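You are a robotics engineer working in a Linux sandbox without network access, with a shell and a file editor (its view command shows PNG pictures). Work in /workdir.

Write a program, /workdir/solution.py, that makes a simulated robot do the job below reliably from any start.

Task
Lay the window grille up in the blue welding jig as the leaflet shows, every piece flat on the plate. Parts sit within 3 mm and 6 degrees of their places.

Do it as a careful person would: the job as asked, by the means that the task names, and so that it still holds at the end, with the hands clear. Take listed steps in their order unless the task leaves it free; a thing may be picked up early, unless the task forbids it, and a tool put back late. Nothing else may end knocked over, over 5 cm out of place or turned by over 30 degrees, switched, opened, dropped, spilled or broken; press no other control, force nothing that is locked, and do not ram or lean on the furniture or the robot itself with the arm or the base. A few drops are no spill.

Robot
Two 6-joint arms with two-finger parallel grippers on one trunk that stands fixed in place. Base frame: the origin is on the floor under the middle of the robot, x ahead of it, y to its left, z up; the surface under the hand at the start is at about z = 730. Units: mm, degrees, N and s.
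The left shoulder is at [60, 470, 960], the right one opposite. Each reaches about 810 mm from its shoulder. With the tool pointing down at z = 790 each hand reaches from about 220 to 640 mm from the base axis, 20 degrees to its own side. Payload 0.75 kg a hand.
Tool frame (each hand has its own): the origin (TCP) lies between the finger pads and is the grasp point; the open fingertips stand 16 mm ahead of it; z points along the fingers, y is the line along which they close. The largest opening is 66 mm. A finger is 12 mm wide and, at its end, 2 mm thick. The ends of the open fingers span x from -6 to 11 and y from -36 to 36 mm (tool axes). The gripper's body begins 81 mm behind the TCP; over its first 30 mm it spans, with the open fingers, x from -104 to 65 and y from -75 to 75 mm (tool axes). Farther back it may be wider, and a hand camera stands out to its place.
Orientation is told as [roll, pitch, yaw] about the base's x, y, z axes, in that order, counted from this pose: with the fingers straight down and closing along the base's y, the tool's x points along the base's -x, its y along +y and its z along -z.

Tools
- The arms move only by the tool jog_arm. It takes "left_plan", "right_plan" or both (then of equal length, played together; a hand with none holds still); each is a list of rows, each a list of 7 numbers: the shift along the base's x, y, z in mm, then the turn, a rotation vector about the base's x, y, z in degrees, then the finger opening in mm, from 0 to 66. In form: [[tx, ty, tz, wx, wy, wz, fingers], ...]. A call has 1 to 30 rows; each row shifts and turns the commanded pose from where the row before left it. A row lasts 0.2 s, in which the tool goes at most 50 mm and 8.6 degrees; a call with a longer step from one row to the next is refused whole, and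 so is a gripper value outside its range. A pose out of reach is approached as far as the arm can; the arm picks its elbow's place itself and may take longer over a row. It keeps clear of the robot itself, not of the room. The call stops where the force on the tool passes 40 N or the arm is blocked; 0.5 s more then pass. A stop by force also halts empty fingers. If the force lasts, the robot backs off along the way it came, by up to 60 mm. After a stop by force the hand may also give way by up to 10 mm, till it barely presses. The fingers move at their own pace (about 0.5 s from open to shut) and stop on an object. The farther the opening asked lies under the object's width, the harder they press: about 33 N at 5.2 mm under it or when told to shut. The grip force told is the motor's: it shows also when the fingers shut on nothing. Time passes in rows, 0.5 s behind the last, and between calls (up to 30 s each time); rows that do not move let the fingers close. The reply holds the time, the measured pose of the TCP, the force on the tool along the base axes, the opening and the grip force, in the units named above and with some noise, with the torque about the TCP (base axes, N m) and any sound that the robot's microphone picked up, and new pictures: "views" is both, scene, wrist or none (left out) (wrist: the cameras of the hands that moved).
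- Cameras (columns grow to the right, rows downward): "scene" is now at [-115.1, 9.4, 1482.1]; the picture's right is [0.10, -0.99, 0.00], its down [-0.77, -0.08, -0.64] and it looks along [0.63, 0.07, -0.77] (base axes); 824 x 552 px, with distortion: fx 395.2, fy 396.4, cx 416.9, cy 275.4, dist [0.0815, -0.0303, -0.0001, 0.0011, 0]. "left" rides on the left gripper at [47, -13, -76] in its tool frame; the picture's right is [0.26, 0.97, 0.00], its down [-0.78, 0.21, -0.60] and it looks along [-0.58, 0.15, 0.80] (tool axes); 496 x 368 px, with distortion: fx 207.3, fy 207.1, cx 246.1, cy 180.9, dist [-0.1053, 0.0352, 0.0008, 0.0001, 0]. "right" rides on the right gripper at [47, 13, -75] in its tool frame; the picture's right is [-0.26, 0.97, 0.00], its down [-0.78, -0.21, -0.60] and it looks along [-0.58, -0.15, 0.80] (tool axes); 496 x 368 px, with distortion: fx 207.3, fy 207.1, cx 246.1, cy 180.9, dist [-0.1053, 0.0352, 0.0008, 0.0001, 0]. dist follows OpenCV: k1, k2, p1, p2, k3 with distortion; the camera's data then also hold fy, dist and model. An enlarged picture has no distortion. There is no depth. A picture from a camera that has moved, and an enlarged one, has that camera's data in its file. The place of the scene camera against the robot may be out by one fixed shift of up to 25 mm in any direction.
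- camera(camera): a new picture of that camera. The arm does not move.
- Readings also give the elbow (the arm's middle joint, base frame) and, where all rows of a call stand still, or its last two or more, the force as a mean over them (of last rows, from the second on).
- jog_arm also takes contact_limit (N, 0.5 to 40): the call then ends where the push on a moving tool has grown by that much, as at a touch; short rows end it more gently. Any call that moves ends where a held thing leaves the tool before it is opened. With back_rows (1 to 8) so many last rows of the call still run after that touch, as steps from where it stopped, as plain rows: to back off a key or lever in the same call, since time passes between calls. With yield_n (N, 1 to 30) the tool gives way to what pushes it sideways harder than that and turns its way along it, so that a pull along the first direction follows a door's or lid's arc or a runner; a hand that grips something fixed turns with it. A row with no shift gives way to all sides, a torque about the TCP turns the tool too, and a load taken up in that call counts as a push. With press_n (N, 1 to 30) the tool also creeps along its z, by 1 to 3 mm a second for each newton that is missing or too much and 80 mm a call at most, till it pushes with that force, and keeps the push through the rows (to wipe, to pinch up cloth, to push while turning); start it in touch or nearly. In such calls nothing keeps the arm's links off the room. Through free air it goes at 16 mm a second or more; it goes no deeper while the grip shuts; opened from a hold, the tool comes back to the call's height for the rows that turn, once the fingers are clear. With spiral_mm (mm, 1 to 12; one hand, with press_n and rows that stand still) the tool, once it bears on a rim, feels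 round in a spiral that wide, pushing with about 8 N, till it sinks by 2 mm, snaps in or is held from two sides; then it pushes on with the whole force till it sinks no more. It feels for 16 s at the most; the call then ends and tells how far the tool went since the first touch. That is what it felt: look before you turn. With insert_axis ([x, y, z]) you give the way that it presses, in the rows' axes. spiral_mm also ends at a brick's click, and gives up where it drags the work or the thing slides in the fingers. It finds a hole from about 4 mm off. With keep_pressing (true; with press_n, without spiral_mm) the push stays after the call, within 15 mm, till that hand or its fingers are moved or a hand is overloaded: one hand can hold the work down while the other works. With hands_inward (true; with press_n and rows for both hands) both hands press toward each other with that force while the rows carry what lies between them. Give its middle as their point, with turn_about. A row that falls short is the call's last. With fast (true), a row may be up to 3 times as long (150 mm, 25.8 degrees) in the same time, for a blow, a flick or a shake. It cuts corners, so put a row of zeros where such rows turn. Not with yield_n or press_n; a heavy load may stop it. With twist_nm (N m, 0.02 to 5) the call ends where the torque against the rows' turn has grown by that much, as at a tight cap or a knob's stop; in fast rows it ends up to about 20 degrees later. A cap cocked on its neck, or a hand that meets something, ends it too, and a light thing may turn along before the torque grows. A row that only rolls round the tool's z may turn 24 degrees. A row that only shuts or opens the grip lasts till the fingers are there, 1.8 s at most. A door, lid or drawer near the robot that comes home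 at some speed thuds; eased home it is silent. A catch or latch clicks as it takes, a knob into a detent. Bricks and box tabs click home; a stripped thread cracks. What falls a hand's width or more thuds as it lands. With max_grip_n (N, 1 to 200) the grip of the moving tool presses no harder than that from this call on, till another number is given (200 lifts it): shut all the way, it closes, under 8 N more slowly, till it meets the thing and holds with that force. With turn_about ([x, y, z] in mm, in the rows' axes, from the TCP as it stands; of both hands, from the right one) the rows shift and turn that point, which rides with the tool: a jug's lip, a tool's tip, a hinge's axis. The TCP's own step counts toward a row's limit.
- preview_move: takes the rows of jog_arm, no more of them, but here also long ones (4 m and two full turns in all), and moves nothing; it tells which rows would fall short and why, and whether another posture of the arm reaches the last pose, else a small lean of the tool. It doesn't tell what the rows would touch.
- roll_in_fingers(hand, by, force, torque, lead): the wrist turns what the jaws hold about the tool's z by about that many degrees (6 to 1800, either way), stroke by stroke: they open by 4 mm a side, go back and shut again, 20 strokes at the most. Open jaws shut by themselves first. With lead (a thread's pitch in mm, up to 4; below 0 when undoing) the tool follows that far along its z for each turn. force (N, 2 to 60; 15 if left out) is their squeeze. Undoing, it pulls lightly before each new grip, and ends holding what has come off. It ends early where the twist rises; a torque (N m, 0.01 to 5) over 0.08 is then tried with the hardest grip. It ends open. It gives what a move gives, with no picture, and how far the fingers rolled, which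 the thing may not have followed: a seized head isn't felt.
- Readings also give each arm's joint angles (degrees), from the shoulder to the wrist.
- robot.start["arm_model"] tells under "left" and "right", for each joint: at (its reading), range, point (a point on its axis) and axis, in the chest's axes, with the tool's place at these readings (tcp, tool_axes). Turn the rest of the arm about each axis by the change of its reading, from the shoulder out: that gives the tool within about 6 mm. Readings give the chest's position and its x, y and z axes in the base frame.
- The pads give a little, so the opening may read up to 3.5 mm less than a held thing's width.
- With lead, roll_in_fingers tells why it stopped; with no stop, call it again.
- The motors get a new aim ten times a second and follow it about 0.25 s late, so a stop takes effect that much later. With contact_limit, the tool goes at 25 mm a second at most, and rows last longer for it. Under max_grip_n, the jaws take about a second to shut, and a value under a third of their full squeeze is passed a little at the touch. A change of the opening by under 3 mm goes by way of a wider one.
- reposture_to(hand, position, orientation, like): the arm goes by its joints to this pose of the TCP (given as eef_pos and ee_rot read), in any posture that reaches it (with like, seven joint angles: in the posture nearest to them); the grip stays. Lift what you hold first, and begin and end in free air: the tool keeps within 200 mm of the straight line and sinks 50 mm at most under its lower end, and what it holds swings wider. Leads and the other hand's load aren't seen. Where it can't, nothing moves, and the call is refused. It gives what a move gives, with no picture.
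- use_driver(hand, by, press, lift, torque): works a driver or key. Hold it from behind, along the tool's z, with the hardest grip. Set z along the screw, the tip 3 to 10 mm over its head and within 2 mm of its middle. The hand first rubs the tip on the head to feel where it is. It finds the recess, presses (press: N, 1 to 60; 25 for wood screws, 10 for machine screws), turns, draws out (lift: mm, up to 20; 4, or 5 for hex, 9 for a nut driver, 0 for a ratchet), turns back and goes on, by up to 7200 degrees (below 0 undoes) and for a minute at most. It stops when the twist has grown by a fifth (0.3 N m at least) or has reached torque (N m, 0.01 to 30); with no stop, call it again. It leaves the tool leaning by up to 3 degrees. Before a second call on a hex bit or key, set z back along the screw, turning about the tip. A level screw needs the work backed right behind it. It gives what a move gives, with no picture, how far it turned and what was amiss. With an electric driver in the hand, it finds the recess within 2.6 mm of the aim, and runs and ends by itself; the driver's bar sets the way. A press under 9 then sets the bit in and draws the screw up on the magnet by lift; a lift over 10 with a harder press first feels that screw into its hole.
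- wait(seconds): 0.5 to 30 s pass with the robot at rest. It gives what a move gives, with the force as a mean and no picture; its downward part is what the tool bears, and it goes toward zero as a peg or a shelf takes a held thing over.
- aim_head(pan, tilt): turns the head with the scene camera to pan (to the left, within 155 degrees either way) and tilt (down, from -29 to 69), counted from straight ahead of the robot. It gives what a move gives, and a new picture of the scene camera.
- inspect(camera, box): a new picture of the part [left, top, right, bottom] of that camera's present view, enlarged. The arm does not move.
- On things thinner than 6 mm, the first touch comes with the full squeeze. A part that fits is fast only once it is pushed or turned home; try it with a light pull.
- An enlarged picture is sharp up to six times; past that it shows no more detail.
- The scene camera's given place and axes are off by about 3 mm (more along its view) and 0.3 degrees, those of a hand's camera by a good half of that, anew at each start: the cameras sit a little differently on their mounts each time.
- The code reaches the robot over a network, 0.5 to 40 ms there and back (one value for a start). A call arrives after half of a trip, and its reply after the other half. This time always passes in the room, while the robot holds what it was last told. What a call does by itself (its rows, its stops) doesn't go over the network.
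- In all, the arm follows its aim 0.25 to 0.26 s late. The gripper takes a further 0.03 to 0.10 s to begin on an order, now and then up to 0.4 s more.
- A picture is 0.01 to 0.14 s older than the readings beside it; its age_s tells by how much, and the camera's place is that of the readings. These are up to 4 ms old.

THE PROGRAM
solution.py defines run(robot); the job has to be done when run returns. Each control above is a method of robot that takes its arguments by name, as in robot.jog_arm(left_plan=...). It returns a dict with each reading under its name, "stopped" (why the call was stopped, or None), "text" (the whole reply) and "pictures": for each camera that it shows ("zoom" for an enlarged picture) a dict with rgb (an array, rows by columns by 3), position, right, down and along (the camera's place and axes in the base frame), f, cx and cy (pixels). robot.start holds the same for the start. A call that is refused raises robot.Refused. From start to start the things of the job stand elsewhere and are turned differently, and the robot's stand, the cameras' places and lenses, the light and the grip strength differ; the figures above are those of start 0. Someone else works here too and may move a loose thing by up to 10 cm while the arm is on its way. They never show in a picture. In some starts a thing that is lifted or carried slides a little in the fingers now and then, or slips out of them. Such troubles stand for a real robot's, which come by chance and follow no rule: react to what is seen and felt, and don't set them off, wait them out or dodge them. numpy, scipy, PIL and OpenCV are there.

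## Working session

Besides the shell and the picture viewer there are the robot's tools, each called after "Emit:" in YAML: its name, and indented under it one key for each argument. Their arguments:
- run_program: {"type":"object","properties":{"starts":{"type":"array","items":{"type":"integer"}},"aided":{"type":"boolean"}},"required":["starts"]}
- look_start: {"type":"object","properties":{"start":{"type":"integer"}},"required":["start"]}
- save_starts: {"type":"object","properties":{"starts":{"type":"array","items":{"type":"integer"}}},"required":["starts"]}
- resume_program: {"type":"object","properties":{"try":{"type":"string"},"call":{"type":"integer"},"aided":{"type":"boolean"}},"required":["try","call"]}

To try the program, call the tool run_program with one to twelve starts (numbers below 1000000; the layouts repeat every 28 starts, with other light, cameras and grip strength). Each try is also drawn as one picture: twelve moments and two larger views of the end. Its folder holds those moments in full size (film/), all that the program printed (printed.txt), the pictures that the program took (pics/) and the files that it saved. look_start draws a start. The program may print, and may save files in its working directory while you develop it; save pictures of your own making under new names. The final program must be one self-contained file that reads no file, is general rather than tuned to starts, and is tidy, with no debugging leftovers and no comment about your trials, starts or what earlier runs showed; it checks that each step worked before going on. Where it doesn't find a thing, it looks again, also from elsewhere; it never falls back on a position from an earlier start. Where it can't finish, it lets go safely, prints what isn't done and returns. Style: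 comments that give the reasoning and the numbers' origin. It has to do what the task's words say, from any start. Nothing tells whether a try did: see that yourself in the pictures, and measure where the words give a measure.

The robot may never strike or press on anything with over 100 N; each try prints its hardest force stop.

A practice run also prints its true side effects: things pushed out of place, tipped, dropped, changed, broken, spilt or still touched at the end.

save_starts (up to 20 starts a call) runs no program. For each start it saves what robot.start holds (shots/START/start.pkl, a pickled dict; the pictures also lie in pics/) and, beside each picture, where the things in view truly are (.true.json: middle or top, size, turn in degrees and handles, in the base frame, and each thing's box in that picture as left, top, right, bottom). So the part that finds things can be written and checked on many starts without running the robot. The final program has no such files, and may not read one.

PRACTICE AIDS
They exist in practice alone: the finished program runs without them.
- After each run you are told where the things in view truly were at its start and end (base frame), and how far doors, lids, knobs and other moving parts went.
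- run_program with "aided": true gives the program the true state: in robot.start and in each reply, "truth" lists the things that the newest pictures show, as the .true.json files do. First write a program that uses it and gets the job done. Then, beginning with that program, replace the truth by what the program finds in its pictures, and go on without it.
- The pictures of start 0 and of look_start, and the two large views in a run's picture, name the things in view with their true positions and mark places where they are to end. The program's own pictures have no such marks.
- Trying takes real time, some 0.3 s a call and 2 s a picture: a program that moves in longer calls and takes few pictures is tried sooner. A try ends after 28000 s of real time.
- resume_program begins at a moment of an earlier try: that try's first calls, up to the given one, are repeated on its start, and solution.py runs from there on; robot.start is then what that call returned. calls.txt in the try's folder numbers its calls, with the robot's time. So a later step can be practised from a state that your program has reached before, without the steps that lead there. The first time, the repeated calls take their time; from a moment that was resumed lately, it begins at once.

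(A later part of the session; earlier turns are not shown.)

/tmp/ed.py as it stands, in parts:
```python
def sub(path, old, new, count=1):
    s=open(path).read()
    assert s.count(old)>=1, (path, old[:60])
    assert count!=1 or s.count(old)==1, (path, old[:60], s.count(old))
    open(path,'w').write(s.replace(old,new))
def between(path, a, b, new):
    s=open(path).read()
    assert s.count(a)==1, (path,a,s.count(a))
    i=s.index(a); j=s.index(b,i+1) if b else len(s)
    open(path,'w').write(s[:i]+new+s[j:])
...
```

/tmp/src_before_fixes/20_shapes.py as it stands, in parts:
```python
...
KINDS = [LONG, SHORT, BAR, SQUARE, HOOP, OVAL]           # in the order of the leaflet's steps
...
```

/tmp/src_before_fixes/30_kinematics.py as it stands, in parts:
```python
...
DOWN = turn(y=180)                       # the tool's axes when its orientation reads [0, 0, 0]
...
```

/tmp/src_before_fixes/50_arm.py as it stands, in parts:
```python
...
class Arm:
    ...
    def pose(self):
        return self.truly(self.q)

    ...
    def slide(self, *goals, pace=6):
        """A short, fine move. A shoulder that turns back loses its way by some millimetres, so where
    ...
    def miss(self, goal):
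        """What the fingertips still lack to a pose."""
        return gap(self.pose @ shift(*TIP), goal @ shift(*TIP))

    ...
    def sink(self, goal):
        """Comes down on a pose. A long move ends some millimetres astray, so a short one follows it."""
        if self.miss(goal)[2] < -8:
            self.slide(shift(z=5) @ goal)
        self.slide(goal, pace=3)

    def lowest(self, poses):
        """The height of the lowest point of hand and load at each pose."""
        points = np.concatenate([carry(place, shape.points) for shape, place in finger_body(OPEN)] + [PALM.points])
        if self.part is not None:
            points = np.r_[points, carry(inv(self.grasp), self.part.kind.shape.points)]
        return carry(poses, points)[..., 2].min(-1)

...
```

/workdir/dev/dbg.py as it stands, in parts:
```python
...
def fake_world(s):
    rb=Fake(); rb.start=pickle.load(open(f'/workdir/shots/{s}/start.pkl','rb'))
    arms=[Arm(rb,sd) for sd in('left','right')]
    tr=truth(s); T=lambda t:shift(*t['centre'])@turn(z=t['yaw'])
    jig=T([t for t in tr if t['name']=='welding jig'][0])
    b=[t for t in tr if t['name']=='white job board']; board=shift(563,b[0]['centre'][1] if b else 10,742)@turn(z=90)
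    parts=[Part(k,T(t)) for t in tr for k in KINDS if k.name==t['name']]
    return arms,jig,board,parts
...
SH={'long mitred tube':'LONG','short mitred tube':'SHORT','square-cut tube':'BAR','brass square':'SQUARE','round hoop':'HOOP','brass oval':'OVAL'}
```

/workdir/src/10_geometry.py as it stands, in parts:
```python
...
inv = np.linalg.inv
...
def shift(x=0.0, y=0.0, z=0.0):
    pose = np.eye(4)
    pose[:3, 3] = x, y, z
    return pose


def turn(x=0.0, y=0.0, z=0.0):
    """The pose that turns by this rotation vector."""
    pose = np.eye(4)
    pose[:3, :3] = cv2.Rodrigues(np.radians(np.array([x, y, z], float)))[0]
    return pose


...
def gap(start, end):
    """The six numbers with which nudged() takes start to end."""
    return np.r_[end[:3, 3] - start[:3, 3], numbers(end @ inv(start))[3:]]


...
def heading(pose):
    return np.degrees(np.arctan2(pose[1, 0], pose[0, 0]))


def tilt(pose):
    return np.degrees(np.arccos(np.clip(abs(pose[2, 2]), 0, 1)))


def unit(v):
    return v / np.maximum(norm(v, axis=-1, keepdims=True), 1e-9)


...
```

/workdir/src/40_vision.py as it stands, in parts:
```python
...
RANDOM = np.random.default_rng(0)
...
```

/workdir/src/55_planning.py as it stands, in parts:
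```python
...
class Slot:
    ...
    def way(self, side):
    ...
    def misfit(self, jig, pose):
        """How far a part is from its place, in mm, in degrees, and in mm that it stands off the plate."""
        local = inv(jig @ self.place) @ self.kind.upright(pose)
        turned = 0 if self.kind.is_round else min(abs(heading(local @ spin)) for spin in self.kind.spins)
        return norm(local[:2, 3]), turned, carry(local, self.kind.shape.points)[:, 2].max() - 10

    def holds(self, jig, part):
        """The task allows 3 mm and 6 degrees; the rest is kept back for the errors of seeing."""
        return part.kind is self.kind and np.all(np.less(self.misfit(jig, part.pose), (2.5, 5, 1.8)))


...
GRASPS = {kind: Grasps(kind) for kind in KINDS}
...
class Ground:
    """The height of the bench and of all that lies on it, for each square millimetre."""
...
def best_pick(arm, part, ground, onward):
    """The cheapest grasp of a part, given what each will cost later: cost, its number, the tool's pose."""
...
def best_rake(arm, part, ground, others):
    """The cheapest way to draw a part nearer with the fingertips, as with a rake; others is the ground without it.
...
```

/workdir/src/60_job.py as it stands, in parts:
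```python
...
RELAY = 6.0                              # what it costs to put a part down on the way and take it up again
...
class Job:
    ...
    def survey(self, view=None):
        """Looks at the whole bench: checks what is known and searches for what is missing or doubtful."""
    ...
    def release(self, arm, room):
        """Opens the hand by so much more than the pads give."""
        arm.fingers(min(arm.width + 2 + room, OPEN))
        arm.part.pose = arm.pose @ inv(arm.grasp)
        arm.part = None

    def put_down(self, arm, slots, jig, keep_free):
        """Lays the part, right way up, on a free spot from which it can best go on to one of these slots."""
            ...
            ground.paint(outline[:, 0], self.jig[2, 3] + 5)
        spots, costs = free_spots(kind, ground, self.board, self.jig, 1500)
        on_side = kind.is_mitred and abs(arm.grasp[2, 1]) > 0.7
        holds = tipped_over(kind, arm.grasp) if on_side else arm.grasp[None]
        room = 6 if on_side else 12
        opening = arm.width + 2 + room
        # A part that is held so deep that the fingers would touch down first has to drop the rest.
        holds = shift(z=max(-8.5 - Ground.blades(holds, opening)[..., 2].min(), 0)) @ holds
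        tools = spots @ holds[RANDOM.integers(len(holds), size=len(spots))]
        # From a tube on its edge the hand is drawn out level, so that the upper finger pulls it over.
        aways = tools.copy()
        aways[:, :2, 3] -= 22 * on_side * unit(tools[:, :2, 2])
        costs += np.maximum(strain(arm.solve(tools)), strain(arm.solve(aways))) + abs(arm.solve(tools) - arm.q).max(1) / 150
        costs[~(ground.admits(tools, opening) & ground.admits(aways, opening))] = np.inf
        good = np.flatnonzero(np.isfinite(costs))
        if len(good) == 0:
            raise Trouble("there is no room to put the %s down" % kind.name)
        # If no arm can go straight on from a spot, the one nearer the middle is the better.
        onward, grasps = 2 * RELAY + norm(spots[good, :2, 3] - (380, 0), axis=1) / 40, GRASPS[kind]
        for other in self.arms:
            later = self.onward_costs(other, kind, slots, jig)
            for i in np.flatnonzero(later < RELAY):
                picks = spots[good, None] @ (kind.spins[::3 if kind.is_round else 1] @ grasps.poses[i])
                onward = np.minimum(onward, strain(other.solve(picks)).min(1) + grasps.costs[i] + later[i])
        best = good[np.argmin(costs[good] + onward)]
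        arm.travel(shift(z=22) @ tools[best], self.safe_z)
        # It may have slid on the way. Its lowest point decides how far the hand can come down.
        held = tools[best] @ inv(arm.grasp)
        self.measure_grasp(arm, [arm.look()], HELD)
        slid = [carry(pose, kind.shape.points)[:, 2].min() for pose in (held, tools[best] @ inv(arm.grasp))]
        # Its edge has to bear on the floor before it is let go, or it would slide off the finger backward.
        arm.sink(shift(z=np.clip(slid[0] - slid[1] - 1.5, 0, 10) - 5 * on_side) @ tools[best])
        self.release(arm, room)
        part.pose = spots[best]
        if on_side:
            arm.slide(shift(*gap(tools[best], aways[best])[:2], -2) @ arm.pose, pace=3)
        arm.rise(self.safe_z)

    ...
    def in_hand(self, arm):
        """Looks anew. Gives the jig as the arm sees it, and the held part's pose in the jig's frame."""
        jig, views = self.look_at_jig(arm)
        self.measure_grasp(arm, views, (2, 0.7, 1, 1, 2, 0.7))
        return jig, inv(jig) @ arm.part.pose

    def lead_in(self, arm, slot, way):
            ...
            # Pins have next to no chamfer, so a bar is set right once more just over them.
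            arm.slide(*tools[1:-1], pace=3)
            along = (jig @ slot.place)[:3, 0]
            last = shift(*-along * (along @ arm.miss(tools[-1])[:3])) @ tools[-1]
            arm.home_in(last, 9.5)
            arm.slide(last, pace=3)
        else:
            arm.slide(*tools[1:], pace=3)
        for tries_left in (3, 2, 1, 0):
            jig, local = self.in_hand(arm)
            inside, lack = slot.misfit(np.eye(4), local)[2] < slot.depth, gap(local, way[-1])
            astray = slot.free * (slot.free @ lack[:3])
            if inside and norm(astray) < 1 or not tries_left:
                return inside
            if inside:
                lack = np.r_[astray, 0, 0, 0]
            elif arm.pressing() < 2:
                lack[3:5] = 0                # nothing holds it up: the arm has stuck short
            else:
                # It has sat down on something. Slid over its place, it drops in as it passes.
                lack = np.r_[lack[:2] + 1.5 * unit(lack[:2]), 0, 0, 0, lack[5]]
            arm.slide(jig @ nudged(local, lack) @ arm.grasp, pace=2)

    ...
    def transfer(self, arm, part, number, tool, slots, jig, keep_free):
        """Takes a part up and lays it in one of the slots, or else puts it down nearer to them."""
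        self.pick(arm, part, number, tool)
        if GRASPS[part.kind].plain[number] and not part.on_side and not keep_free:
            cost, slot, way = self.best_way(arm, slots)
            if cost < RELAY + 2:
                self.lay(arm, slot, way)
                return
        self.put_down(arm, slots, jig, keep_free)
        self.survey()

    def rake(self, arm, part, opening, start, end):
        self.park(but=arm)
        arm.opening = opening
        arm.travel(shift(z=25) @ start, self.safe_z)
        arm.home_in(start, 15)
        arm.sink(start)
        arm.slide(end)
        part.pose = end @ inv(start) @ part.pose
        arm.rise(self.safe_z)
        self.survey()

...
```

```bash
cd /workdir; cat dev/dbg.py dev/go.sh build.sh dev/e.sh dev/s.sh dev/t7.py dev/w5.py; ls runs | tail -30; cat src/10_geometry.py src/30_kinematics.py
```

```text
import json,pickle,time,sys,glob,os
from scipy.optimize import least_squares
np.set_printoptions(suppress=True,precision=2,linewidth=200,floatmode='fixed',sign=' ')
def overlay(view,items,scale=1,im=None):
    if im is None: im=cv2.resize(view.rgb[:,:,::-1],None,fx=scale,fy=scale,interpolation=cv2.INTER_CUBIC)
    for body,pose,col in items:
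        p,t=view.marks(body,pose,2.0)
        if len(p)==0: continue
        for u in (view.pixels(carry(pose,p))+.5)*scale-.5: cv2.circle(im,(int(round(u[0]*8)),int(round(u[1]*8))),6,col,-1,cv2.LINE_AA,3)
    return im
def truth(s):
    return json.load(open(f'/workdir/shots/{s%28}/pics/000_scene.true.json'))['things']
class Fake: pass
def fake_world(s):
    rb=Fake(); rb.start=pickle.load(open(f'/workdir/shots/{s}/start.pkl','rb'))
    arms=[Arm(rb,sd) for sd in('left','right')]
    tr=truth(s); T=lambda t:shift(*t['centre'])@turn(z=t['yaw'])
    jig=T([t for t in tr if t['name']=='welding jig'][0])
    b=[t for t in tr if t['name']=='white job board']; board=shift(563,b[0]['centre'][1] if b else 10,742)@turn(z=90)
    parts=[Part(k,T(t)) for t in tr for k in KINDS if k.name==t['name']]
    return arms,jig,board,parts
import io
def load_ck(path):
    class U(pickle.Unpickler):
        def persistent_load(s,i): return None if i=='robot' else KINDS[int(i[1:])] if i[0]=='k' else SLOTS[int(i[1:])] if i[0]=='s' else globals()[i[1:]]
        def find_class(s,m,n): return globals()[n] if n in('Job','Arm','Part','Head','View') else super().find_class(m,n)
    return U(open(path,'rb')).load()
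def load_f(path):
    L=pickle.load(open(path,'rb')); return [View(d,d['pose']) for d in L[:-3]],L[-3],L[-2],L[-1]
def load_pic(path):
    d=json.load(open(path[:-4]+'.json')); d['rgb']=cv2.imread(path)[:,:,::-1].copy(); return d
def survey_view(folder):
    P=stitched([load_pic(f) for f in sorted(glob.glob(folder+'/pics/*_zoom.png'))[:6]]); return View(P,given_pose(P))
SH={'long mitred tube':'LONG','short mitred tube':'SHORT','square-cut tube':'BAR','brass square':'SQUARE','round hoop':'HOOP','brass oval':'OVAL'}
#!/bin/bash
# usage: go.sh test.py args : runs a test with all src modules loaded
t=$1; shift; cat /workdir/src/[0-9]*.py /workdir/dev/dbg.py $t > /tmp/_go_$$.py; PYTHONPATH=$PYTHONPATH:/workdir/dev python3 /tmp/_go_$$.py "$@"; rm /tmp/_go_$$.py
#!/bin/bash
# build.sh            -> final solution.py
# build.sh dev [python lines] [checkpoint file] -> with logging tail
cd /workdir
cat src/[0-9]*.py > solution.py
if [ "$1" = dev ]; then
  cat dev/tail.py >> solution.py
  if [ -n "$3" ]; then echo "STATE='$(base64 -w0 $3)'; FROM=$(basename $3 .pkl | tr -d ck); ENTRY=lambda job: job.work()" >> solution.py; fi
  echo -e "$2" >> solution.py
fi
python3 -c "import solution" && wc -l solution.py
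#!/bin/bash
# only the bad news of several tries
for d in "$@"; do echo "== $d $(tail -2 $d/printed.txt | tr '\n' ' ' | cut -c1-160) laid $(grep -c 'RESULT.* ok' $d/dev.txt) put $(grep -c '\] PUT ' $d/dev.txt)"; grep -h "TROUBLE\|BAD\|LEAD False\|STOPPED\|SOUND\|Error" $d/dev.txt | sed -E 's/ +/ /g; s/\[ /[/g; s/^\[([0-9]+) [0-9]+s\]/\1/' | cut -c1-120 | tr '\n' ';'; echo; done
#!/bin/bash
# short story of a try
grep -h "TROUBLE\|RESULT\|PICK\|PUT \|LEAD False\|STOPPED\|SOUND\|moved\|Error\|Traceback" $1/dev.txt | sed -E 's/ q \[.*//; s/ open .*//; s/ +/ /g; s/\[ /[/g; s/^\[([0-9]+) [0-9]+s\]/\1/; s/RESULT/=/; s/PICK //' | cut -c1-${2:-110}
for s in range(28):
    arms,jig,board,parts=fake_world(s); row=[]; t0=time.time()
    for p in parts:
        G=Ground(jig,board,[o for o in parts if KINDS.index(o.kind)>=KINDS.index(p.kind)])
        c,i,T=min((best_pick(a,p,G,0) for a in arms),key=lambda r:r[0])
        if c>11:
            if i is None: row.append(p.kind.name[:8]+" NONE %s %.0f"%(p.pose[:3,3],tilt(p.pose))); continue
            g=GRASPS[p.kind]; R=g.poses[i]
            row.append('%s c%.0f roll%.0f tilt%.0f w%d x%.0f'%(p.kind.name[:8],c,np.degrees(np.arcsin(R[2,1])),tilt(R),g.widths[i],carry(R,TIP)[0]))
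    if row: print(s,'; '.join(row))
class Stop(Exception): pass
for ck in sys.argv[1:]:
  for rep in range(3):
    j=load_ck(ck); kind=SHORT
    slots=[s for s in j.empty_slots() if s.kind is kind]; g=GRASPS[kind]
    arm=j.arms[0]; p=[p for p in j.loose_parts() if p.kind is kind][0]
    c,n,t=best_pick(arm,p,j.ground(),RELAY); arm.part=p; arm.grasp=inv(p.pose)@t; arm.width=19.4
    def travel(goal,z): print('put at',numbers(goal@inv(arm.grasp))); raise Stop
    arm.travel=travel; t0=time.time()
    try: j.put_down(arm,slots,j.jig,())
    except Stop: print(time.time()-t0)
019_start3
019_start4
019_start5
019_start6
019_start7
019_start8
019_start9
020_start0
020_start4
020_start5
020_start8
021_start5
022_start0
023_start32
023_start33
023_start35
023_start37
023_start40
023_start41
023_start43
023_start45
023_start47
023_start48
023_start49
023_start52
024_start60
024_start61
024_start63
024_start65
024_start69
import itertools
from functools import partial

import cv2
import numpy as np
from scipy import ndimage
from scipy.spatial import ConvexHull
from scipy.spatial.transform import Rotation

inv = np.linalg.inv
norm = np.linalg.norm


# ----------------------------------------------------------------------------------------------
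# Poses: 4 x 4 matrices in mm; angles in degrees.
# ----------------------------------------------------------------------------------------------

def shift(x=0.0, y=0.0, z=0.0):
    pose = np.eye(4)
    pose[:3, 3] = x, y, z
    return pose


def turn(x=0.0, y=0.0, z=0.0):
    """The pose that turns by this rotation vector."""
    pose = np.eye(4)
    pose[:3, :3] = cv2.Rodrigues(np.radians(np.array([x, y, z], float)))[0]
    return pose


def motion(v):
    """A shift and a rotation vector, six numbers, as a pose."""
    return shift(*v[:3]) @ turn(*v[3:])


def numbers(pose):
    """The reverse of motion()."""
    return np.r_[pose[:3, 3], Rotation.from_matrix(pose[:3, :3]).as_rotvec(degrees=True)]


def nudged(pose, v):
    """The pose shifted along, and turned in its place about, the outer frame's axes."""
    return shift(*(pose[:3, 3] + v[:3])) @ turn(*v[3:]) @ shift(*-pose[:3, 3]) @ pose


def gap(start, end):
    """The six numbers with which nudged() takes start to end."""
    return np.r_[end[:3, 3] - start[:3, 3], numbers(end @ inv(start))[3:]]


def carry(pose, points):
    """Points taken through a pose, or through a stack of poses."""
    points = np.asarray(points, float)
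    if pose.ndim == 2:
        return points @ pose[:3, :3].T + pose[:3, 3]
    return points @ pose[..., :3, :3].swapaxes(-1, -2) + pose[..., None, :3, 3]


def heading(pose):
    return np.degrees(np.arctan2(pose[1, 0], pose[0, 0]))


def tilt(pose):
    return np.degrees(np.arccos(np.clip(abs(pose[2, 2]), 0, 1)))


def unit(v):
    return v / np.maximum(norm(v, axis=-1, keepdims=True), 1e-9)


def corners(x, y, z):
    return np.array(list(itertools.product(x, y, z)), float)


# ----------------------------------------------------------------------------------------------
# Kinematics. The arm is a waist, a shoulder, an elbow and a roll-pitch-roll wrist whose axes meet
# in one point, so it can be solved in closed form. The lengths follow from robot.start["arm_model"]
# and the angles are counted my own way: all zero has the upper arm upright, the forearm in line
# with it and the hand in line with the forearm.
# ----------------------------------------------------------------------------------------------

SHOULDERS = {"left": np.array([60.0, 470.0, 960.0]), "right": np.array([60.0, -470.0, 960.0])}
UPPER_ARM, FOREARM, HAND = 305.9, 300.0, 199.8
DOWN = turn(y=180)                       # the tool's axes when its orientation reads [0, 0, 0]
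FLANGE = turn(y=90)[:3, :3]              # the tool's axes in those of the last joint
# Some degrees inside the joints' stops; an elbow bent by under 16 degrees has no say in the reach.
JOINT_LOW = np.array([-150, -60, 16, -100, 12, -168])
JOINT_HIGH = np.array([150, 80.5, 135, 100, 120, 168])


def about(axis, degrees):
    """Rotation matrices about a coordinate axis, for any array of angles."""
    c, s = np.cos(np.radians(degrees)), np.sin(np.radians(degrees))
    i, j = (axis + 1) % 3, (axis + 2) % 3
    m = np.zeros(np.shape(degrees) + (3, 3))
    m[..., axis, axis] = 1
    m[..., i, i], m[..., i, j], m[..., j, i], m[..., j, j] = c, -s, s, c
    return m


def forward(side, q):
    """The tool's pose at joint angles q (six numbers, or rows of six)."""
    q = np.asarray(q, float)
    upper = about(2, q[..., 0]) @ about(1, q[..., 1])
    fore = upper @ about(1, q[..., 2] - 90)
    hand = fore @ about(0, q[..., 3]) @ about(1, q[..., 4]) @ about(0, q[..., 5])
    pose = np.zeros(q.shape[:-1] + (4, 4))
    pose[..., :3, :3] = hand @ FLANGE
    pose[..., :3, 3] = (SHOULDERS[side] + upper[..., 2] * UPPER_ARM + fore[..., 0] * FOREARM
                        + hand[..., 0] * HAND)
    pose[..., 3, 3] = 1
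    return pose


def joints(side, pose):
    """The joint angles, elbow up, for a pose or a stack of poses; beyond reach the elbow is 0."""
    w = pose[..., :3, 3] - pose[..., :3, 2] * HAND - SHOULDERS[side]
    cosine = ((w * w).sum(-1) - UPPER_ARM ** 2 - FOREARM ** 2) / (2 * UPPER_ARM * FOREARM)
    elbow = np.arccos(np.clip(cosine, -1, 1))
    waist = np.degrees(np.arctan2(w[..., 1], w[..., 0]))
    shoulder = np.degrees(np.arctan2(np.hypot(w[..., 0], w[..., 1]), w[..., 2])
                          - np.arctan2(FOREARM * np.sin(elbow), UPPER_ARM + FOREARM * np.cos(elbow)))
    elbow = np.degrees(elbow)
    fore = about(2, waist) @ about(1, shoulder + elbow - 90)
    m = fore.swapaxes(-1, -2) @ pose[..., :3, :3] @ FLANGE.T
    wrist = [np.arctan2(m[..., 1, 0], -m[..., 2, 0]), np.arccos(np.clip(m[..., 0, 0], -1, 1)),
             np.arctan2(m[..., 0, 1], m[..., 0, 2])]
    return np.stack([waist, shoulder, elbow, *np.degrees(wrist)], -1)


def leeway(q):
    """How many degrees the nearest limit is away; below 0 the pose is out of reach.

    The robot also keeps the hand off its own platform: by preview_move, beyond x = 180 up to z = 860.
    """
    x, _, z = np.moveaxis(carry(forward("left", q), PALM.points), -1, 0)
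    platform = (x - 180 + np.maximum(z - 860, 0)).min(-1) / 4
    return np.minimum(np.minimum(q - JOINT_LOW, JOINT_HIGH - q).min(-1), platform)
```

```bash
cd /workdir; grep -n -A9 "PUTTING.*roll -\?[6-9][0-9]" runs/024_start61/dev.txt | cut -c1-230 | head -80
```

```text
32:[54 155s] PUTTING left roll -88
33-[55 161s]    travel miss [ 0.5 -2.8  0.3 -0.3 -0.0  0.1]
34-[56 161s]    fit grasp s [ 88] seen 370 d [ 0.5  1.4  0.8 -0.4 -0.8  1.1] sd [ 0.9  0.5  0.3  0.5  0.3  0.5] #2
35-[56 161s]    tip in part [ 2.8 -1.6 -0.1] roll 88.6 lean -172.9
36-[57 162s]    slide 1 miss [ 0.8  0.9  0.8 -0.1  0.1  0.1] F [-6.4 -2.3  3.4] w 19.6
37-[58 163s]    slide 1 miss [ 0.2  0.3 -0.2  0.1  0.2  0.0] F [-5.2 -3.7  5.0] w 19.6
38-[59 165s]    fingers 27.6 -> 27.5 grip 0.0
39-[60 167s]    slide 1 miss [-0.1  1.1 -1.0  0.2 -0.0  0.1] F [-5.7 -4.1  4.3] w 27.5
40-[61 169s] PUT SHORT(477,483,752 y-180 t0)
41-[64 180s]    travel miss [ 0.3  0.5 -0.8 -0.1  0.2  0.1]
--
129:[163 342s] PUTTING left roll -88
130-[164 349s]    travel miss [-0.6 -1.7  1.7 -0.3 -0.0 -0.4]
131-[165 349s]    fit grasp s [ 76] seen 362 d [-0.2  1.0  1.3  0.7  0.4 -0.2] sd [ 1.4  0.5  0.4  0.6  0.5  0.4] #16
132-[165 349s]    tip in part [-1.2 -0.4  0.2] roll -89.2 lean 3.2
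133-[166 350s]    slide 1 miss [-0.4  0.3  1.1 -0.4 -0.0  0.0] F [-7.6 -2.6  1.8] w 19.7
134-[167 351s]    slide 1 miss [-0.5 -0.1  0.3 -0.2 -0.1  0.3] F [-7.9 -3.5  1.9] w 19.7
135-[168 352s]    fingers 27.7 -> 27.5 grip 0.4
136-[169 354s]    slide 1 miss [-0.2 -0.1 -1.1 -0.0  0.1  0.2] F [-5.6 -5.4  4.3] w 27.3
137-[170 357s] PUT LONG(484,530,752 y15 t0)
138-[172 363s]    travel miss [-0.4  0.2 -1.1  0.0  0.4  0.2]
--
242:[286 566s] PUTTING left roll -88
243-[287 572s]    travel miss [-1.3 -2.7  0.2 -0.5  0.2 -0.2]
244-[288 572s]    fit grasp s [ 77] seen 338 d [ 0.7  2.0  2.2  1.0  1.1 -1.4] sd [ 0.9  0.5  0.5  0.5  0.5  0.4] #35
245-[288 572s]    tip in part [-38.9   2.4   0.2] roll -88.5 lean 11.8
246-[289 573s]    slide 1 miss [-1.6  0.4  1.3 -0.2  0.5  0.1] F [-6.4 -2.8  2.8] w 19.4
247-[290 574s]    slide 1 miss [-0.6 -0.2  0.6 -0.1  0.1  0.2] F [-5.9 -4.3  2.9] w 19.4
248-[291 576s]    fingers 27.4 -> 27.8 grip 0.1
249-[292 578s]    slide 1 miss [ 0.8  5.2 -1.1  0.2 -0.2  0.7] F [-9.3 -7.2  6.6] w 26.8
250-[293 580s] PUT LONG(390,536,752 y165 t0)
251-[295 586s]    travel miss [-0.4  0.4 -1.9 -0.3  0.5  0.2]
--
264:[311 611s] PUTTING left roll 89
265-[313 617s]    travel miss [ 0.4 -1.2  2.4 -0.3  0.2 -0.0]
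266-[314 617s]    fit grasp s [ 74] seen 385 d [-0.1  0.5  0.5  0.5  2.7 -1.8] sd [ 1.5  0.4  0.5  0.5  0.5  0.4] #38
267-[314 617s]    tip in part [ 0.6 -1.7  0.1] roll -89.1 lean -167.6
268-[315 618s]    slide 1 miss [-1.5 -0.4 -0.2 -0.5  0.1 -0.1] F [-5.3 -2.9  3.4] w 19.7
269-[316 619s]    slide 1 miss [-0.3 -0.1 -0.7  0.2  0.4  0.1] F [-5.7 -4.6  5.3] w 19.7
270-[317 620s]    fingers 27.7 -> 27.7 grip 0.1
271-[318 622s]    slide 1 miss [-0.9 -0.2 -0.4 -0.1 -0.2  0.3] F [-5.7 -5.9  3.5] w 27.7
272-[319 624s] PUT LONG(380,571,752 y180 t0)
273-[321 630s]    travel miss [-0.3  0.5 -0.2  0.0  0.2  0.2]
--
286:[337 656s] PUTTING left roll 86
287-[338 661s]    travel miss [-1.6 -1.5 -0.1 -0.4  0.3  0.0]
288-[339 661s]    fit grasp s [ 67] seen 408 d [ 0.0 -0.5 -0.7  0.5 -0.7  0.6] sd [ 1.5  0.4  0.4  0.5  0.5  0.5] #41
289-[339 661s]    tip in part [ 0.4  0.2  1.1] roll -85.9 lean -174.6
290-[340 662s]    slide 1 miss [-0.4 -0.0  1.5 -0.2  0.3 -0.2] F [-5.6 -3.0  3.1] w 19.4
291-[341 663s]    slide 1 miss [ 0.9  0.0  0.2 -0.0  0.0  0.5] F [-6.6 -3.6  5.0] w 19.4
292-[342 664s]    fingers 27.4 -> 27.7 grip 0.2
293-[343 666s]    slide 1 miss [-1.0  4.9 -1.5  0.3 -0.3  0.5] F [-6.3 -7.9  6.9] w 26.7
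294-[344 669s] PUT LONG(407,516,752 y180 t0)
295-[346 674s]    travel miss [ 0.8  0.5 -1.5 -0.1  0.3  0.1]
--
410:[454 829s] PUTTING left roll -89
411-[455 834s]    travel miss [ 0.3 -2.0  0.7 -0.4  0.3 -0.1]
412-[456 834s]    fit grasp s [ 79] seen 372 d [-0.4  0.0  0.0  0.5  0.1  0.1] sd [ 1.0  0.4  0.4  0.5  0.4  0.4] #61
413-[456 834s]    tip in part [-0.6 -1.7  0.3] roll -89.9 lean 100.2
414-[457 836s]    slide 1 miss [-0.4 -1.1  0.7 -0.2 -0.3  0.2] F [-6.7 -2.9  3.5] w 19.4
415-[458 837s]    slide 1 miss [-0.6 -0.4  0.7 -0.2 -0.0 -0.3] F [ 3.4  2.3  2.9] w 19.4
416-[459 838s]    fingers 27.4 -> 27.6 grip 0.1
417-[460 840s]    slide 1 miss [-0.8  2.8 -1.3  0.3  0.2  0.3] F [-6.7 -5.4  4.8] w 27.4
418-[461 842s] PUT SHORT(485,521,752 y-165 t0)
419-[463 848s]    travel miss [ 0.1 -0.0 -0.3  0.0  0.4  0.4]
```

```bash
cd /workdir; grep -h -B1 -A12 "LEAD False" runs/024_start6*/dev.txt | head -5; for d in runs/024_start6*; do grep -c "in hand" $d/dev.txt; done; grep -h "LAY\|in hand\|LEAD\|RESULT" runs/024_start63/dev.txt | cut -c1-130 | head -90
```

```text
[303 553s]    in hand: off [-1.0  1.3  3.0 -0.6  2.7 -0.2] top 9.6
[303 553s] LEAD False
[305 558s]    travel miss [ 0.3 -2.1  4.4 -0.6 -0.2 -0.0]
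[307 558s]    jig: hand s0.86 seen 130 arm-world [-1.5 -0.4  0.3 -0.0  0.0  0.0] jig [ 427.2   12.2   90.3]
[307 558s]    fit grasp s [ 76  78] seen 920 d [ 0.2 -0.7 -0.6  0.1 -0.1 -0.0] sd [ 0.1  0.1  0.2  0.1  0.4  0.1] #34
12
10
37
50
44
[137 294s] LAY left LONG [  0.0  89.5] side [ 0.0  1.0] q [-63.3  65.8  43.0   7.9  77.7  27.9]
[140 301s]    in hand: off [-0.4  0.3 36.6 -1.0 -0.1 -0.4] top 37.9
[147 307s]    in hand: off [ 4.1 -2.8  0.7 -0.9 -1.0  0.2] top 3.5
[150 308s]    in hand: off [ 1.4 -2.8 -0.1 -0.7 -1.1  0.2] top 3.0
[153 310s]    in hand: off [ 0.4 -3.6 -1.2 -2.4 -1.0  0.1] top 1.9
[153 310s] LEAD True
[159 320s] RESULT LONG ok [ 1.3  0.4 -0.3] [ 0.4 -1.2 -1.5]
[200 389s] LAY left LONG [  0.0 -89.5] side [ 0.0 -1.0] q [ -40.0   72.5   32.2  -20.2   60.0 -118.4]
[203 394s]    in hand: off [-3.2  2.1 36.0 -0.5  0.1 -0.6] top 37.3
[211 401s]    in hand: off [-2.2 -5.2 10.4 -0.8  0.1  0.2] top 11.6
[214 403s]    in hand: off [ 0.3 -2.1 10.3 -0.6  0.2  0.4] top 11.7
[217 405s]    in hand: off [ 1.8  2.9  4.8 -0.6  0.0 -0.0] top 5.9
[220 406s]    in hand: off [ 1.1  1.6 -0.9 -0.2 -0.1 -0.0] top 0.5
[220 406s] LEAD True
[227 420s] RESULT LONG ok [ 1.1  0.0 -0.3] [ 1.1 -0.1 -0.4]
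[241 440s] LAY right SHORT [-109.8    0.0] side [-1.0  0.0] q [  47.6   52.1   68.1   -5.7   58.6 -129.8]
[246 456s]    in hand: off [-3.8 -2.8 36.9  0.4  0.5  0.3] top 38.8
[252 463s]    in hand: off [ 1.4  1.4  1.2  0.2 -0.3 -0.0] top 2.5
[255 464s]    in hand: off [ 1.5 -0.2  0.8  0.7 -0.3  0.0] top 2.9
[255 464s] LEAD True
[262 478s] RESULT SHORT ok [ 1.1  0.0  0.5] [ 0.8 -0.8 -0.3]
[274 498s] LAY left SHORT [ 109.8    0.0] side [ 1.0  0.0] q [-42.4  54.3  63.0  -4.1  65.5 -36.8]
[278 510s]    in hand: off [ 5.6 -2.7 36.2 -2.1 -0.1 -0.1] top 40.7
[284 517s]    in hand: off [-1.4  0.3  2.5 -0.3  1.0 -0.3] top 4.0
[284 517s] LEAD True
[290 527s] RESULT SHORT ok [ 0.5  0.1  0.3] [-0.2  0.4  0.0]
[304 545s] LAY left BAR [ 36.6   0.0] side [ 0.0  1.0] q [-50.7  61.3  49.9   3.5  64.1 -48.8]
[307 550s]    in hand: off [ 0.7 -3.0 42.2 -4.7 -0.0 -0.4] top 49.6
[318 560s]    in hand: off [ 0.2 -0.7  1.3  0.3  2.5  0.0] top 3.1
[318 560s] LEAD True
[324 571s] RESULT BAR ok [ 0.6  0.1  0.1] [ 0.1 -0.6 -0.0]
[337 588s] LAY left BAR [-36.6   0.0] side [ 0.0  1.0] q [-61.2  70.6  35.2  23.5  64.7 -65.7]
[341 599s]    in hand: off [ 0.9 -2.9 42.6 -3.2 -1.0 -0.0] top 48.1
[352 610s]    in hand: off [ 0.1 -0.9 -0.1 -0.3 -0.3 -0.1] top 1.3
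[352 610s] LEAD True
[358 621s] RESULT BAR ok [ 0.0  0.2  0.2] [-0.0  0.0 -0.0]
[379 658s] LAY right SQUARE [-73.2   0.0] side [-1.0  0.0] q [ 42.9  54.7  64.8  16.3  53.8  79.3]
[382 662s]    in hand: off [  3.2  -2.0  27.3  -0.3 -11.4  -0.3] top 44.8
[389 671s]    in hand: off [ 0.5 -0.2  0.2  0.7  0.3  0.2] top 13.0
[389 671s] LEAD True
[393 676s] RESULT SQUARE ok [ 2.0  1.6  0.0] [-0.7  1.9 -0.1]
[405 698s] LAY right SQUARE [ 73.2   0.0] side [-1.0  0.0] q [ 56.7  63.2  53.8   3.6  28.4  10.2]
[409 706s]    in hand: off [  4.0   4.1  25.7   1.5 -10.7   0.9] top 42.9
[415 714s]    in hand: off [ 0.7 -1.3 -0.1 -0.1  0.2 -0.2] top 12.5
[418 716s]    in hand: off [ 1.1 -1.0  0.1 -0.1  0.1 -0.3] top 12.6
[418 716s] LEAD True
[422 719s] RESULT SQUARE ok [ 1.7  1.2  0.1] [ 0.1  1.7  0.0]
[432 734s] LAY right HOOP [-73.2  53.0] side [-0.7  0.7] q [ 52.4  49.6  72.7   0.2  50.3  37.0]
[435 738s]    in hand: off [ 3.0 -2.1 29.1 -8.4 -8.4  0.0] top 46.7
[440 746s]    in hand: off [-0.6  0.7  0.4 -0.1 -0.0  0.5] top 12.9
[440 746s] LEAD True
[444 750s] RESULT HOOP ok [ 0.5  0.0  0.2] [ 0.4  0.3  0.1]
[454 766s] LAY right HOOP [-73.2 -53.0] side [-0.7 -0.7] q [  39.3   65.1   44.4   15.2   68.9  139.8]
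[457 771s]    in hand: off [ 1.5  4.2 27.6  8.3 -7.1  0.4] top 44.9
[465 781s]    in hand: off [ 0.5 -0.5  1.4  0.5 -0.7  0.1] top 14.3
[465 781s] LEAD True
[469 785s] RESULT HOOP ok [ 1.1  0.0 -0.2] [-0.0  1.1 -0.3]
[481 799s] LAY right HOOP [ 73.2  53.0] side [-0.7  0.7] q [  59.4   62.0   53.2    6.9   40.9  144.0]
[484 803s]    in hand: off [ 2.3  1.1 26.9 -8.9 -7.9 -0.0] top 44.5
[492 812s]    in hand: off [-0.6 -0.1 -0.0  0.7 -0.2 -0.2] top 12.8
[492 812s] LEAD True
[496 816s] RESULT HOOP ok [ 0.4  0.0  0.0] [-0.2 -0.4  0.0]
[508 835s] LAY right HOOP [ 73.2 -53.0] side [-0.7 -0.7] q [ 49.0  72.7  34.8  22.2  43.5 -20.1]
[511 839s]    in hand: off [ 2.7  5.8 26.7  8.5 -7.8 -0.1] top 44.1
[519 848s]    in hand: off [-1.3  1.9 -0.3  0.1  0.7 -0.0] top 12.5
[519 848s] LEAD True
[523 853s] RESULT HOOP BAD [ 2.7  0.0  0.2] [-0.9  2.6  0.1]
[564 922s] LAY left HOOP [ 73.2 -53.0] side [ 0.7 -0.7] q [-41.6  67.7  37.4  -6.6  75.7  98.6]
[567 925s]    in hand: off [-4.8  3.8 29.0  7.9  8.6  0.2] top 46.5
[574 934s]    in hand: off [ 0.6  0.6 -2.7 -1.0  0.1 -0.3] top 10.2
[574 934s] LEAD True
[578 938s] RESULT HOOP ok [ 1.2  0.0  0.2] [ 1.1  0.5 -1.3]
[590 960s] LAY right OVAL [  0.0  39.7] side [-0.7  0.7] q [  59.7   57.0   60.2  -10.8   49.4 -113.5]
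[594 971s]    in hand: off [ 2.2 -1.8 27.9 -8.3 -8.8  0.1] top 47.0
[599 978s]    in hand: off [-0.5 -0.2  1.1 -0.5  1.0 -0.6] top 14.2
[599 978s] LEAD True
[603 982s] RESULT OVAL ok [ 0.6  0.8  0.5] [-0.5 -0.4  0.4]
[642 1038s] LAY right OVAL [  0.0 -39.7] side [-0.7 -0.7] q [  53.8   65.3   44.4  -11.2   54.8 -119.2]
[645 1042s]    in hand: off [ 2.0  4.8 26.4  9.6 -8.0  0.1] top 46.0
[652 1052s]    in hand: off [-1.0 -0.3  0.7 -0.3 -0.3  0.1] top 13.4
[652 1052s] LEAD True
[656 1056s] RESULT OVAL ok [ 0.8  0.2  0.5] [-0.7 -0.5  0.5]
```

```bash
cd /workdir; PYTHONPATH=dev python3 - <<'EOF'
from ed import *
sub(J,'''        self.put_down(arm, slots, jig, keep_free)
        self.survey()
''','''        self.put_down(arm, slots, jig, keep_free)
        part.failures -= 1
        self.survey()
''')
sub(J,'''        part.pose = end @ inv(start) @ part.pose
''','')
sub(J,'''        tools = spots @ holds[RANDOM.integers(len(holds), size=len(spots))]
''','''        tools = spots @ holds[RANDOM.integers(len(holds), size=len(spots))]
        # As a last resort the hand points straight down, however the part then hangs in it.
        hanging = DOWN @ inv(arm.grasp)
        plumb = turn(z=-heading(hanging)) @ shift(*-hanging[:3, 3]) @ DOWN
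        tools[::10] = spots[::10] @ shift(z=-8.5 - arm.lowest(plumb)) @ plumb
        costs[::10] += 3 * RELAY
''')
between(J,'''        # Its edge has to bear on the floor before it is let go''','''        self.release(arm, room)
        part.pose = spots[best]''','''        goal = shift(z=np.clip(slid[0] - slid[1] - 1.5, 0, 10)) @ tools[best]
        arm.sink(goal)
        # Its edge has to bear on the floor before it is let go, or it would slide off the finger backward.
        # Far from the jig the arm may be 10 mm out in height, so it feels its way down.
        for depth in range(4, 20 * on_side, 3):
            arm.slide(shift(z=-depth) @ goal, pace=3)
            if arm.miss(goal)[2] - depth < -2:
                break
''')
sub(J,'''        for tries_left in (3, 2, 1, 0):
            jig, local = self.in_hand(arm)
            inside, lack = slot.misfit(np.eye(4), local)[2] < slot.depth, gap(local, way[-1])
''','''        inside = False
        for tries_left in (4, 3, 2, 1, 0):
            jig, local = self.in_hand(arm)
            inside, lack = slot.misfit(np.eye(4), local)[2] < slot.depth + 1.5 * inside, gap(local, way[-1])
''')
sub(J,'''                lack = np.r_[astray, 0, 0, 0]
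''','''                lack = np.r_[astray[:2], min(lack[2], 0), 0, 0, 0]
''')
sub(J,'''                lack = np.r_[lack[:2] + 1.5 * unit(lack[:2]), 0, 0, 0, lack[5]]
''','''                across = gap(local, slot.place)[:2] - astray[:2]
                lack = np.r_[astray[:2] + across + 1.5 * unit(across), 0, 0, 0, lack[5]]
''')
EOF
cat dev/ed.py; sed -n 322,345p src/60_job.py
```

```text
def sub(path, old, new, count=1):
    s=open(path).read()
    assert s.count(old)>=1, (path, old[:60])
    assert count!=1 or s.count(old)==1, (path, old[:60], s.count(old))
    open(path,'w').write(s.replace(old,new))
def between(path, a, b, new):
    s=open(path).read()
    assert s.count(a)==1, (path,a,s.count(a))
    i=s.index(a); j=s.index(b,i+1) if b else len(s)
    open(path,'w').write(s[:i]+new+s[j:])
P='/workdir/src/55_planning.py'; J='/workdir/src/60_job.py'; F='/workdir/src/45_finding.py'; V='/workdir/src/40_vision.py'; A='/workdir/src/50_arm.py'; S='/workdir/src/20_shapes.py'; K='/workdir/src/30_kinematics.py'
            for i in np.flatnonzero(later < RELAY):
                picks = spots[good, None] @ (kind.spins[::3 if kind.is_round else 1] @ grasps.poses[i])
                onward = np.minimum(onward, strain(other.solve(picks)).min(1) + grasps.costs[i] + later[i])
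        best = good[np.argmin(costs[good] + onward)]
        arm.travel(shift(z=22) @ tools[best], self.safe_z)
        # It may have slid on the way. Its lowest point decides how far the hand can come down.
        held = tools[best] @ inv(arm.grasp)
        self.measure_grasp(arm, [arm.look()], HELD)
        slid = [carry(pose, kind.shape.points)[:, 2].min() for pose in (held, tools[best] @ inv(arm.grasp))]
        goal = shift(z=np.clip(slid[0] - slid[1] - 1.5, 0, 10)) @ tools[best]
        arm.sink(goal)
        # Its edge has to bear on the floor before it is let go, or it would slide off the finger backward.
        # Far from the jig the arm may be 10 mm out in height, so it feels its way down.
        for depth in range(4, 20 * on_side, 3):
            arm.slide(shift(z=-depth) @ goal, pace=3)
            if arm.miss(goal)[2] - depth < -2:
                break
        self.release(arm, room)
        part.pose = spots[best]
        if on_side:
            arm.slide(shift(*gap(tools[best], aways[best])[:2], -2) @ arm.pose, pace=3)
        arm.rise(self.safe_z)

    def onward_costs(self, arm, kind, slots, jig):
```

```bash
cd /workdir; PYTHONPATH=dev python3 - <<'EOF'
from ed import *
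sub(J,'''        for depth in range(4, 20 * on_side, 3):
            arm.slide(shift(z=-depth) @ goal, pace=3)
            if arm.miss(goal)[2] - depth < -2:
                break
''','''        for _ in range(5 * on_side):
            goal = shift(z=-3.5) @ goal
            arm.slide(goal, pace=3)
            if arm.miss(goal)[2] < -2.5:
                break
''')
EOF
cat > dev/t8.py <<'EOF'
for s in map(int,sys.argv[1:]) if sys.argv[1:] else range(28):
    arms,jig,board,parts=fake_world(s); row=[]
    for p in parts:
        rest=[o for o in parts if KINDS.index(o.kind)>=KINDS.index(p.kind)]
        G=Ground(jig,board,rest); O=Ground(jig,board,[o for o in rest if o is not p])
        c,i,T=min((best_pick(a,p,G,RELAY) for a in arms),key=lambda r:r[0])
        if c>RELAY+6:
            t0=time.time()
            rk=min(((a.side,)+best_rake(a,p,G,O) for a in arms),key=lambda r:r[1])
            txt='%s(%.0f,%.0f t%.0f) '%(SH[p.kind.name],*p.pose[:2,3],tilt(p.pose))
            if i is None: txt+='NONE'
            else:
                g=GRASPS[p.kind]; R=g.poses[i]
                txt+='c%.0f r%.0f t%.0f w%d'%(c,np.degrees(np.arcsin(R[2,1])),tilt(R),g.widths[i])
            if rk[3] is None: txt+=' | no rake'
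            else: txt+=' | rake %s c%.0f slant%.0f pull(%.0f,%.0f) %.1fs'%(rk[0][0],rk[1],tilt(rk[3]),*gap(rk[3],rk[4])[:2],time.time()-t0)
            row.append(txt)
    if row: print(s,'\n   '.join(row))
EOF
time dev/go.sh dev/t8.py
```

```text
0 LONG(713,346 t0) c16 r-20 t21 w20 | no rake
1 LONG(697,283 t0) c14 r-15 t29 w20 | rake l c16 slant40 pull(-40,-4) 0.2s
2 LONG(673,307 t0) c13 r-10 t18 w20 | rake l c11 slant25 pull(-60,0) 0.2s
   BAR(729,253 t0) c21 r-20 t32 w20 | no rake
3 LONG(673,357 t0) c12 r-10 t14 w20 | no rake
4 LONG(673,207 t0) c14 r-20 t25 w20 | rake l c15 slant40 pull(-50,0) 0.1s
   BAR(724,196 t0) NONE | no rake
5 LONG(734,261 t0) NONE | no rake
6 LONG(735,322 t0) c14 r0 t45 w20 | no rake
7 LONG(771,306 t0) c14 r0 t45 w20 | no rake
8 LONG(720,340 t0) NONE | no rake
10 LONG(727,323 t0) c15 r-20 t32 w20 | no rake
   LONG(347,236 t0) c14 r20 t21 w20 | no rake
11 LONG(728,370 t0) c23 r-20 t22 w20 | no rake
12 LONG(699,401 t0) c14 r-15 t15 w20 | rake l c14 slant30 pull(-40,4) 0.1s
   OVAL(758,-292 t0) c17 r0 t50 w2 | rake r c17 slant50 pull(-87,-50) 0.2s
13 LONG(673,257 t0) c13 r-15 t21 w20 | no rake
14 LONG(716,354 t0) c15 r20 t25 w20 | no rake
   SQUARE(738,-305 t0) c12 r0 t55 w38 | rake r c15 slant40 pull(-155,41) 0.1s
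15 LONG(673,307 t0) c13 r-10 t18 w20 | rake l c11 slant30 pull(-60,0) 0.1s
   BAR(759,321 t0) NONE | no rake
16 BAR(735,248 t0) c22 r-20 t32 w20 | no rake
17 LONG(673,307 t0) c13 r-10 t18 w20 | no rake
   BAR(730,294 t0) NONE | no rake
18 LONG(714,373 t0) c14 r-20 t25 w20 | no rake
19 LONG(680,324 t0) c12 r-10 t22 w20 | no rake
   OVAL(768,-326 t0) NONE | rake r c17 slant50 pull(-104,-60) 0.1s
20 LONG(673,307 t0) c13 r-10 t18 w20 | no rake
   BAR(743,272 t0) NONE | no rake
21 BAR(770,322 t0) NONE | no rake
22 LONG(645,187 t0) c13 r-10 t27 w20 | rake l c15 slant35 pull(-40,-1) 0.1s
   BAR(726,289 t0) NONE | no rake
23 LONG(733,292 t0) NONE | no rake
24 LONG(699,231 t0) c15 r-20 t32 w20 | rake l c21 slant45 pull(-40,-3) 0.1s
25 LONG(715,376 t0) c14 r15 t29 w20 | rake l c13 slant40 pull(-50,33) 0.3s
   OVAL(743,-310 t0) c15 r0 t40 w2 | rake r c11 slant40 pull(-130,-75) 0.3s
26 LONG(694,290 t0) c15 r-20 t21 w20 | no rake
27 LONG(673,307 t0) c13 r-10 t18 w20 | rake l c11 slant30 pull(-50,0) 0.1s
   BAR(731,371 t0) NONE | rake l c12 slant40 pull(-90,0) 0.2s
real	0m38.332s
user	0m36.626s
sys	0m1.621s
```

```bash
cd /workdir; cat > dev/t9.py <<'EOF'
ims=[]
for s in map(int,sys.argv[1:]):
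    arms,jig,board,parts=fake_world(s)
    G=Ground(jig,board,parts)
    h=np.clip((G.heights-725)*4,0,255).astype(np.uint8)[100:800,250:1400][::-1,::-1]
    im=cv2.applyColorMap(h,cv2.COLORMAP_TURBO)
    cv2.putText(im,str(s),(10,50),0,1.6,(255,255,255),3)
    for r in (600,700,750): cv2.circle(im,(1149-(470+750-250),699-(60-200)),r,(255,255,255),1)
    ims.append(cv2.resize(im,None,fx=.55,fy=.55,interpolation=cv2.INTER_AREA))
while len(ims)%3: ims.append(ims[0]*0)
cv2.imwrite('/tmp/top.png',np.vstack([np.hstack(ims[i:i+3]) for i in range(0,len(ims),3)]))
EOF
dev/go.sh dev/t9.py 4 5 8 15 17 20 21 22 23
```

```text
(no output)
```

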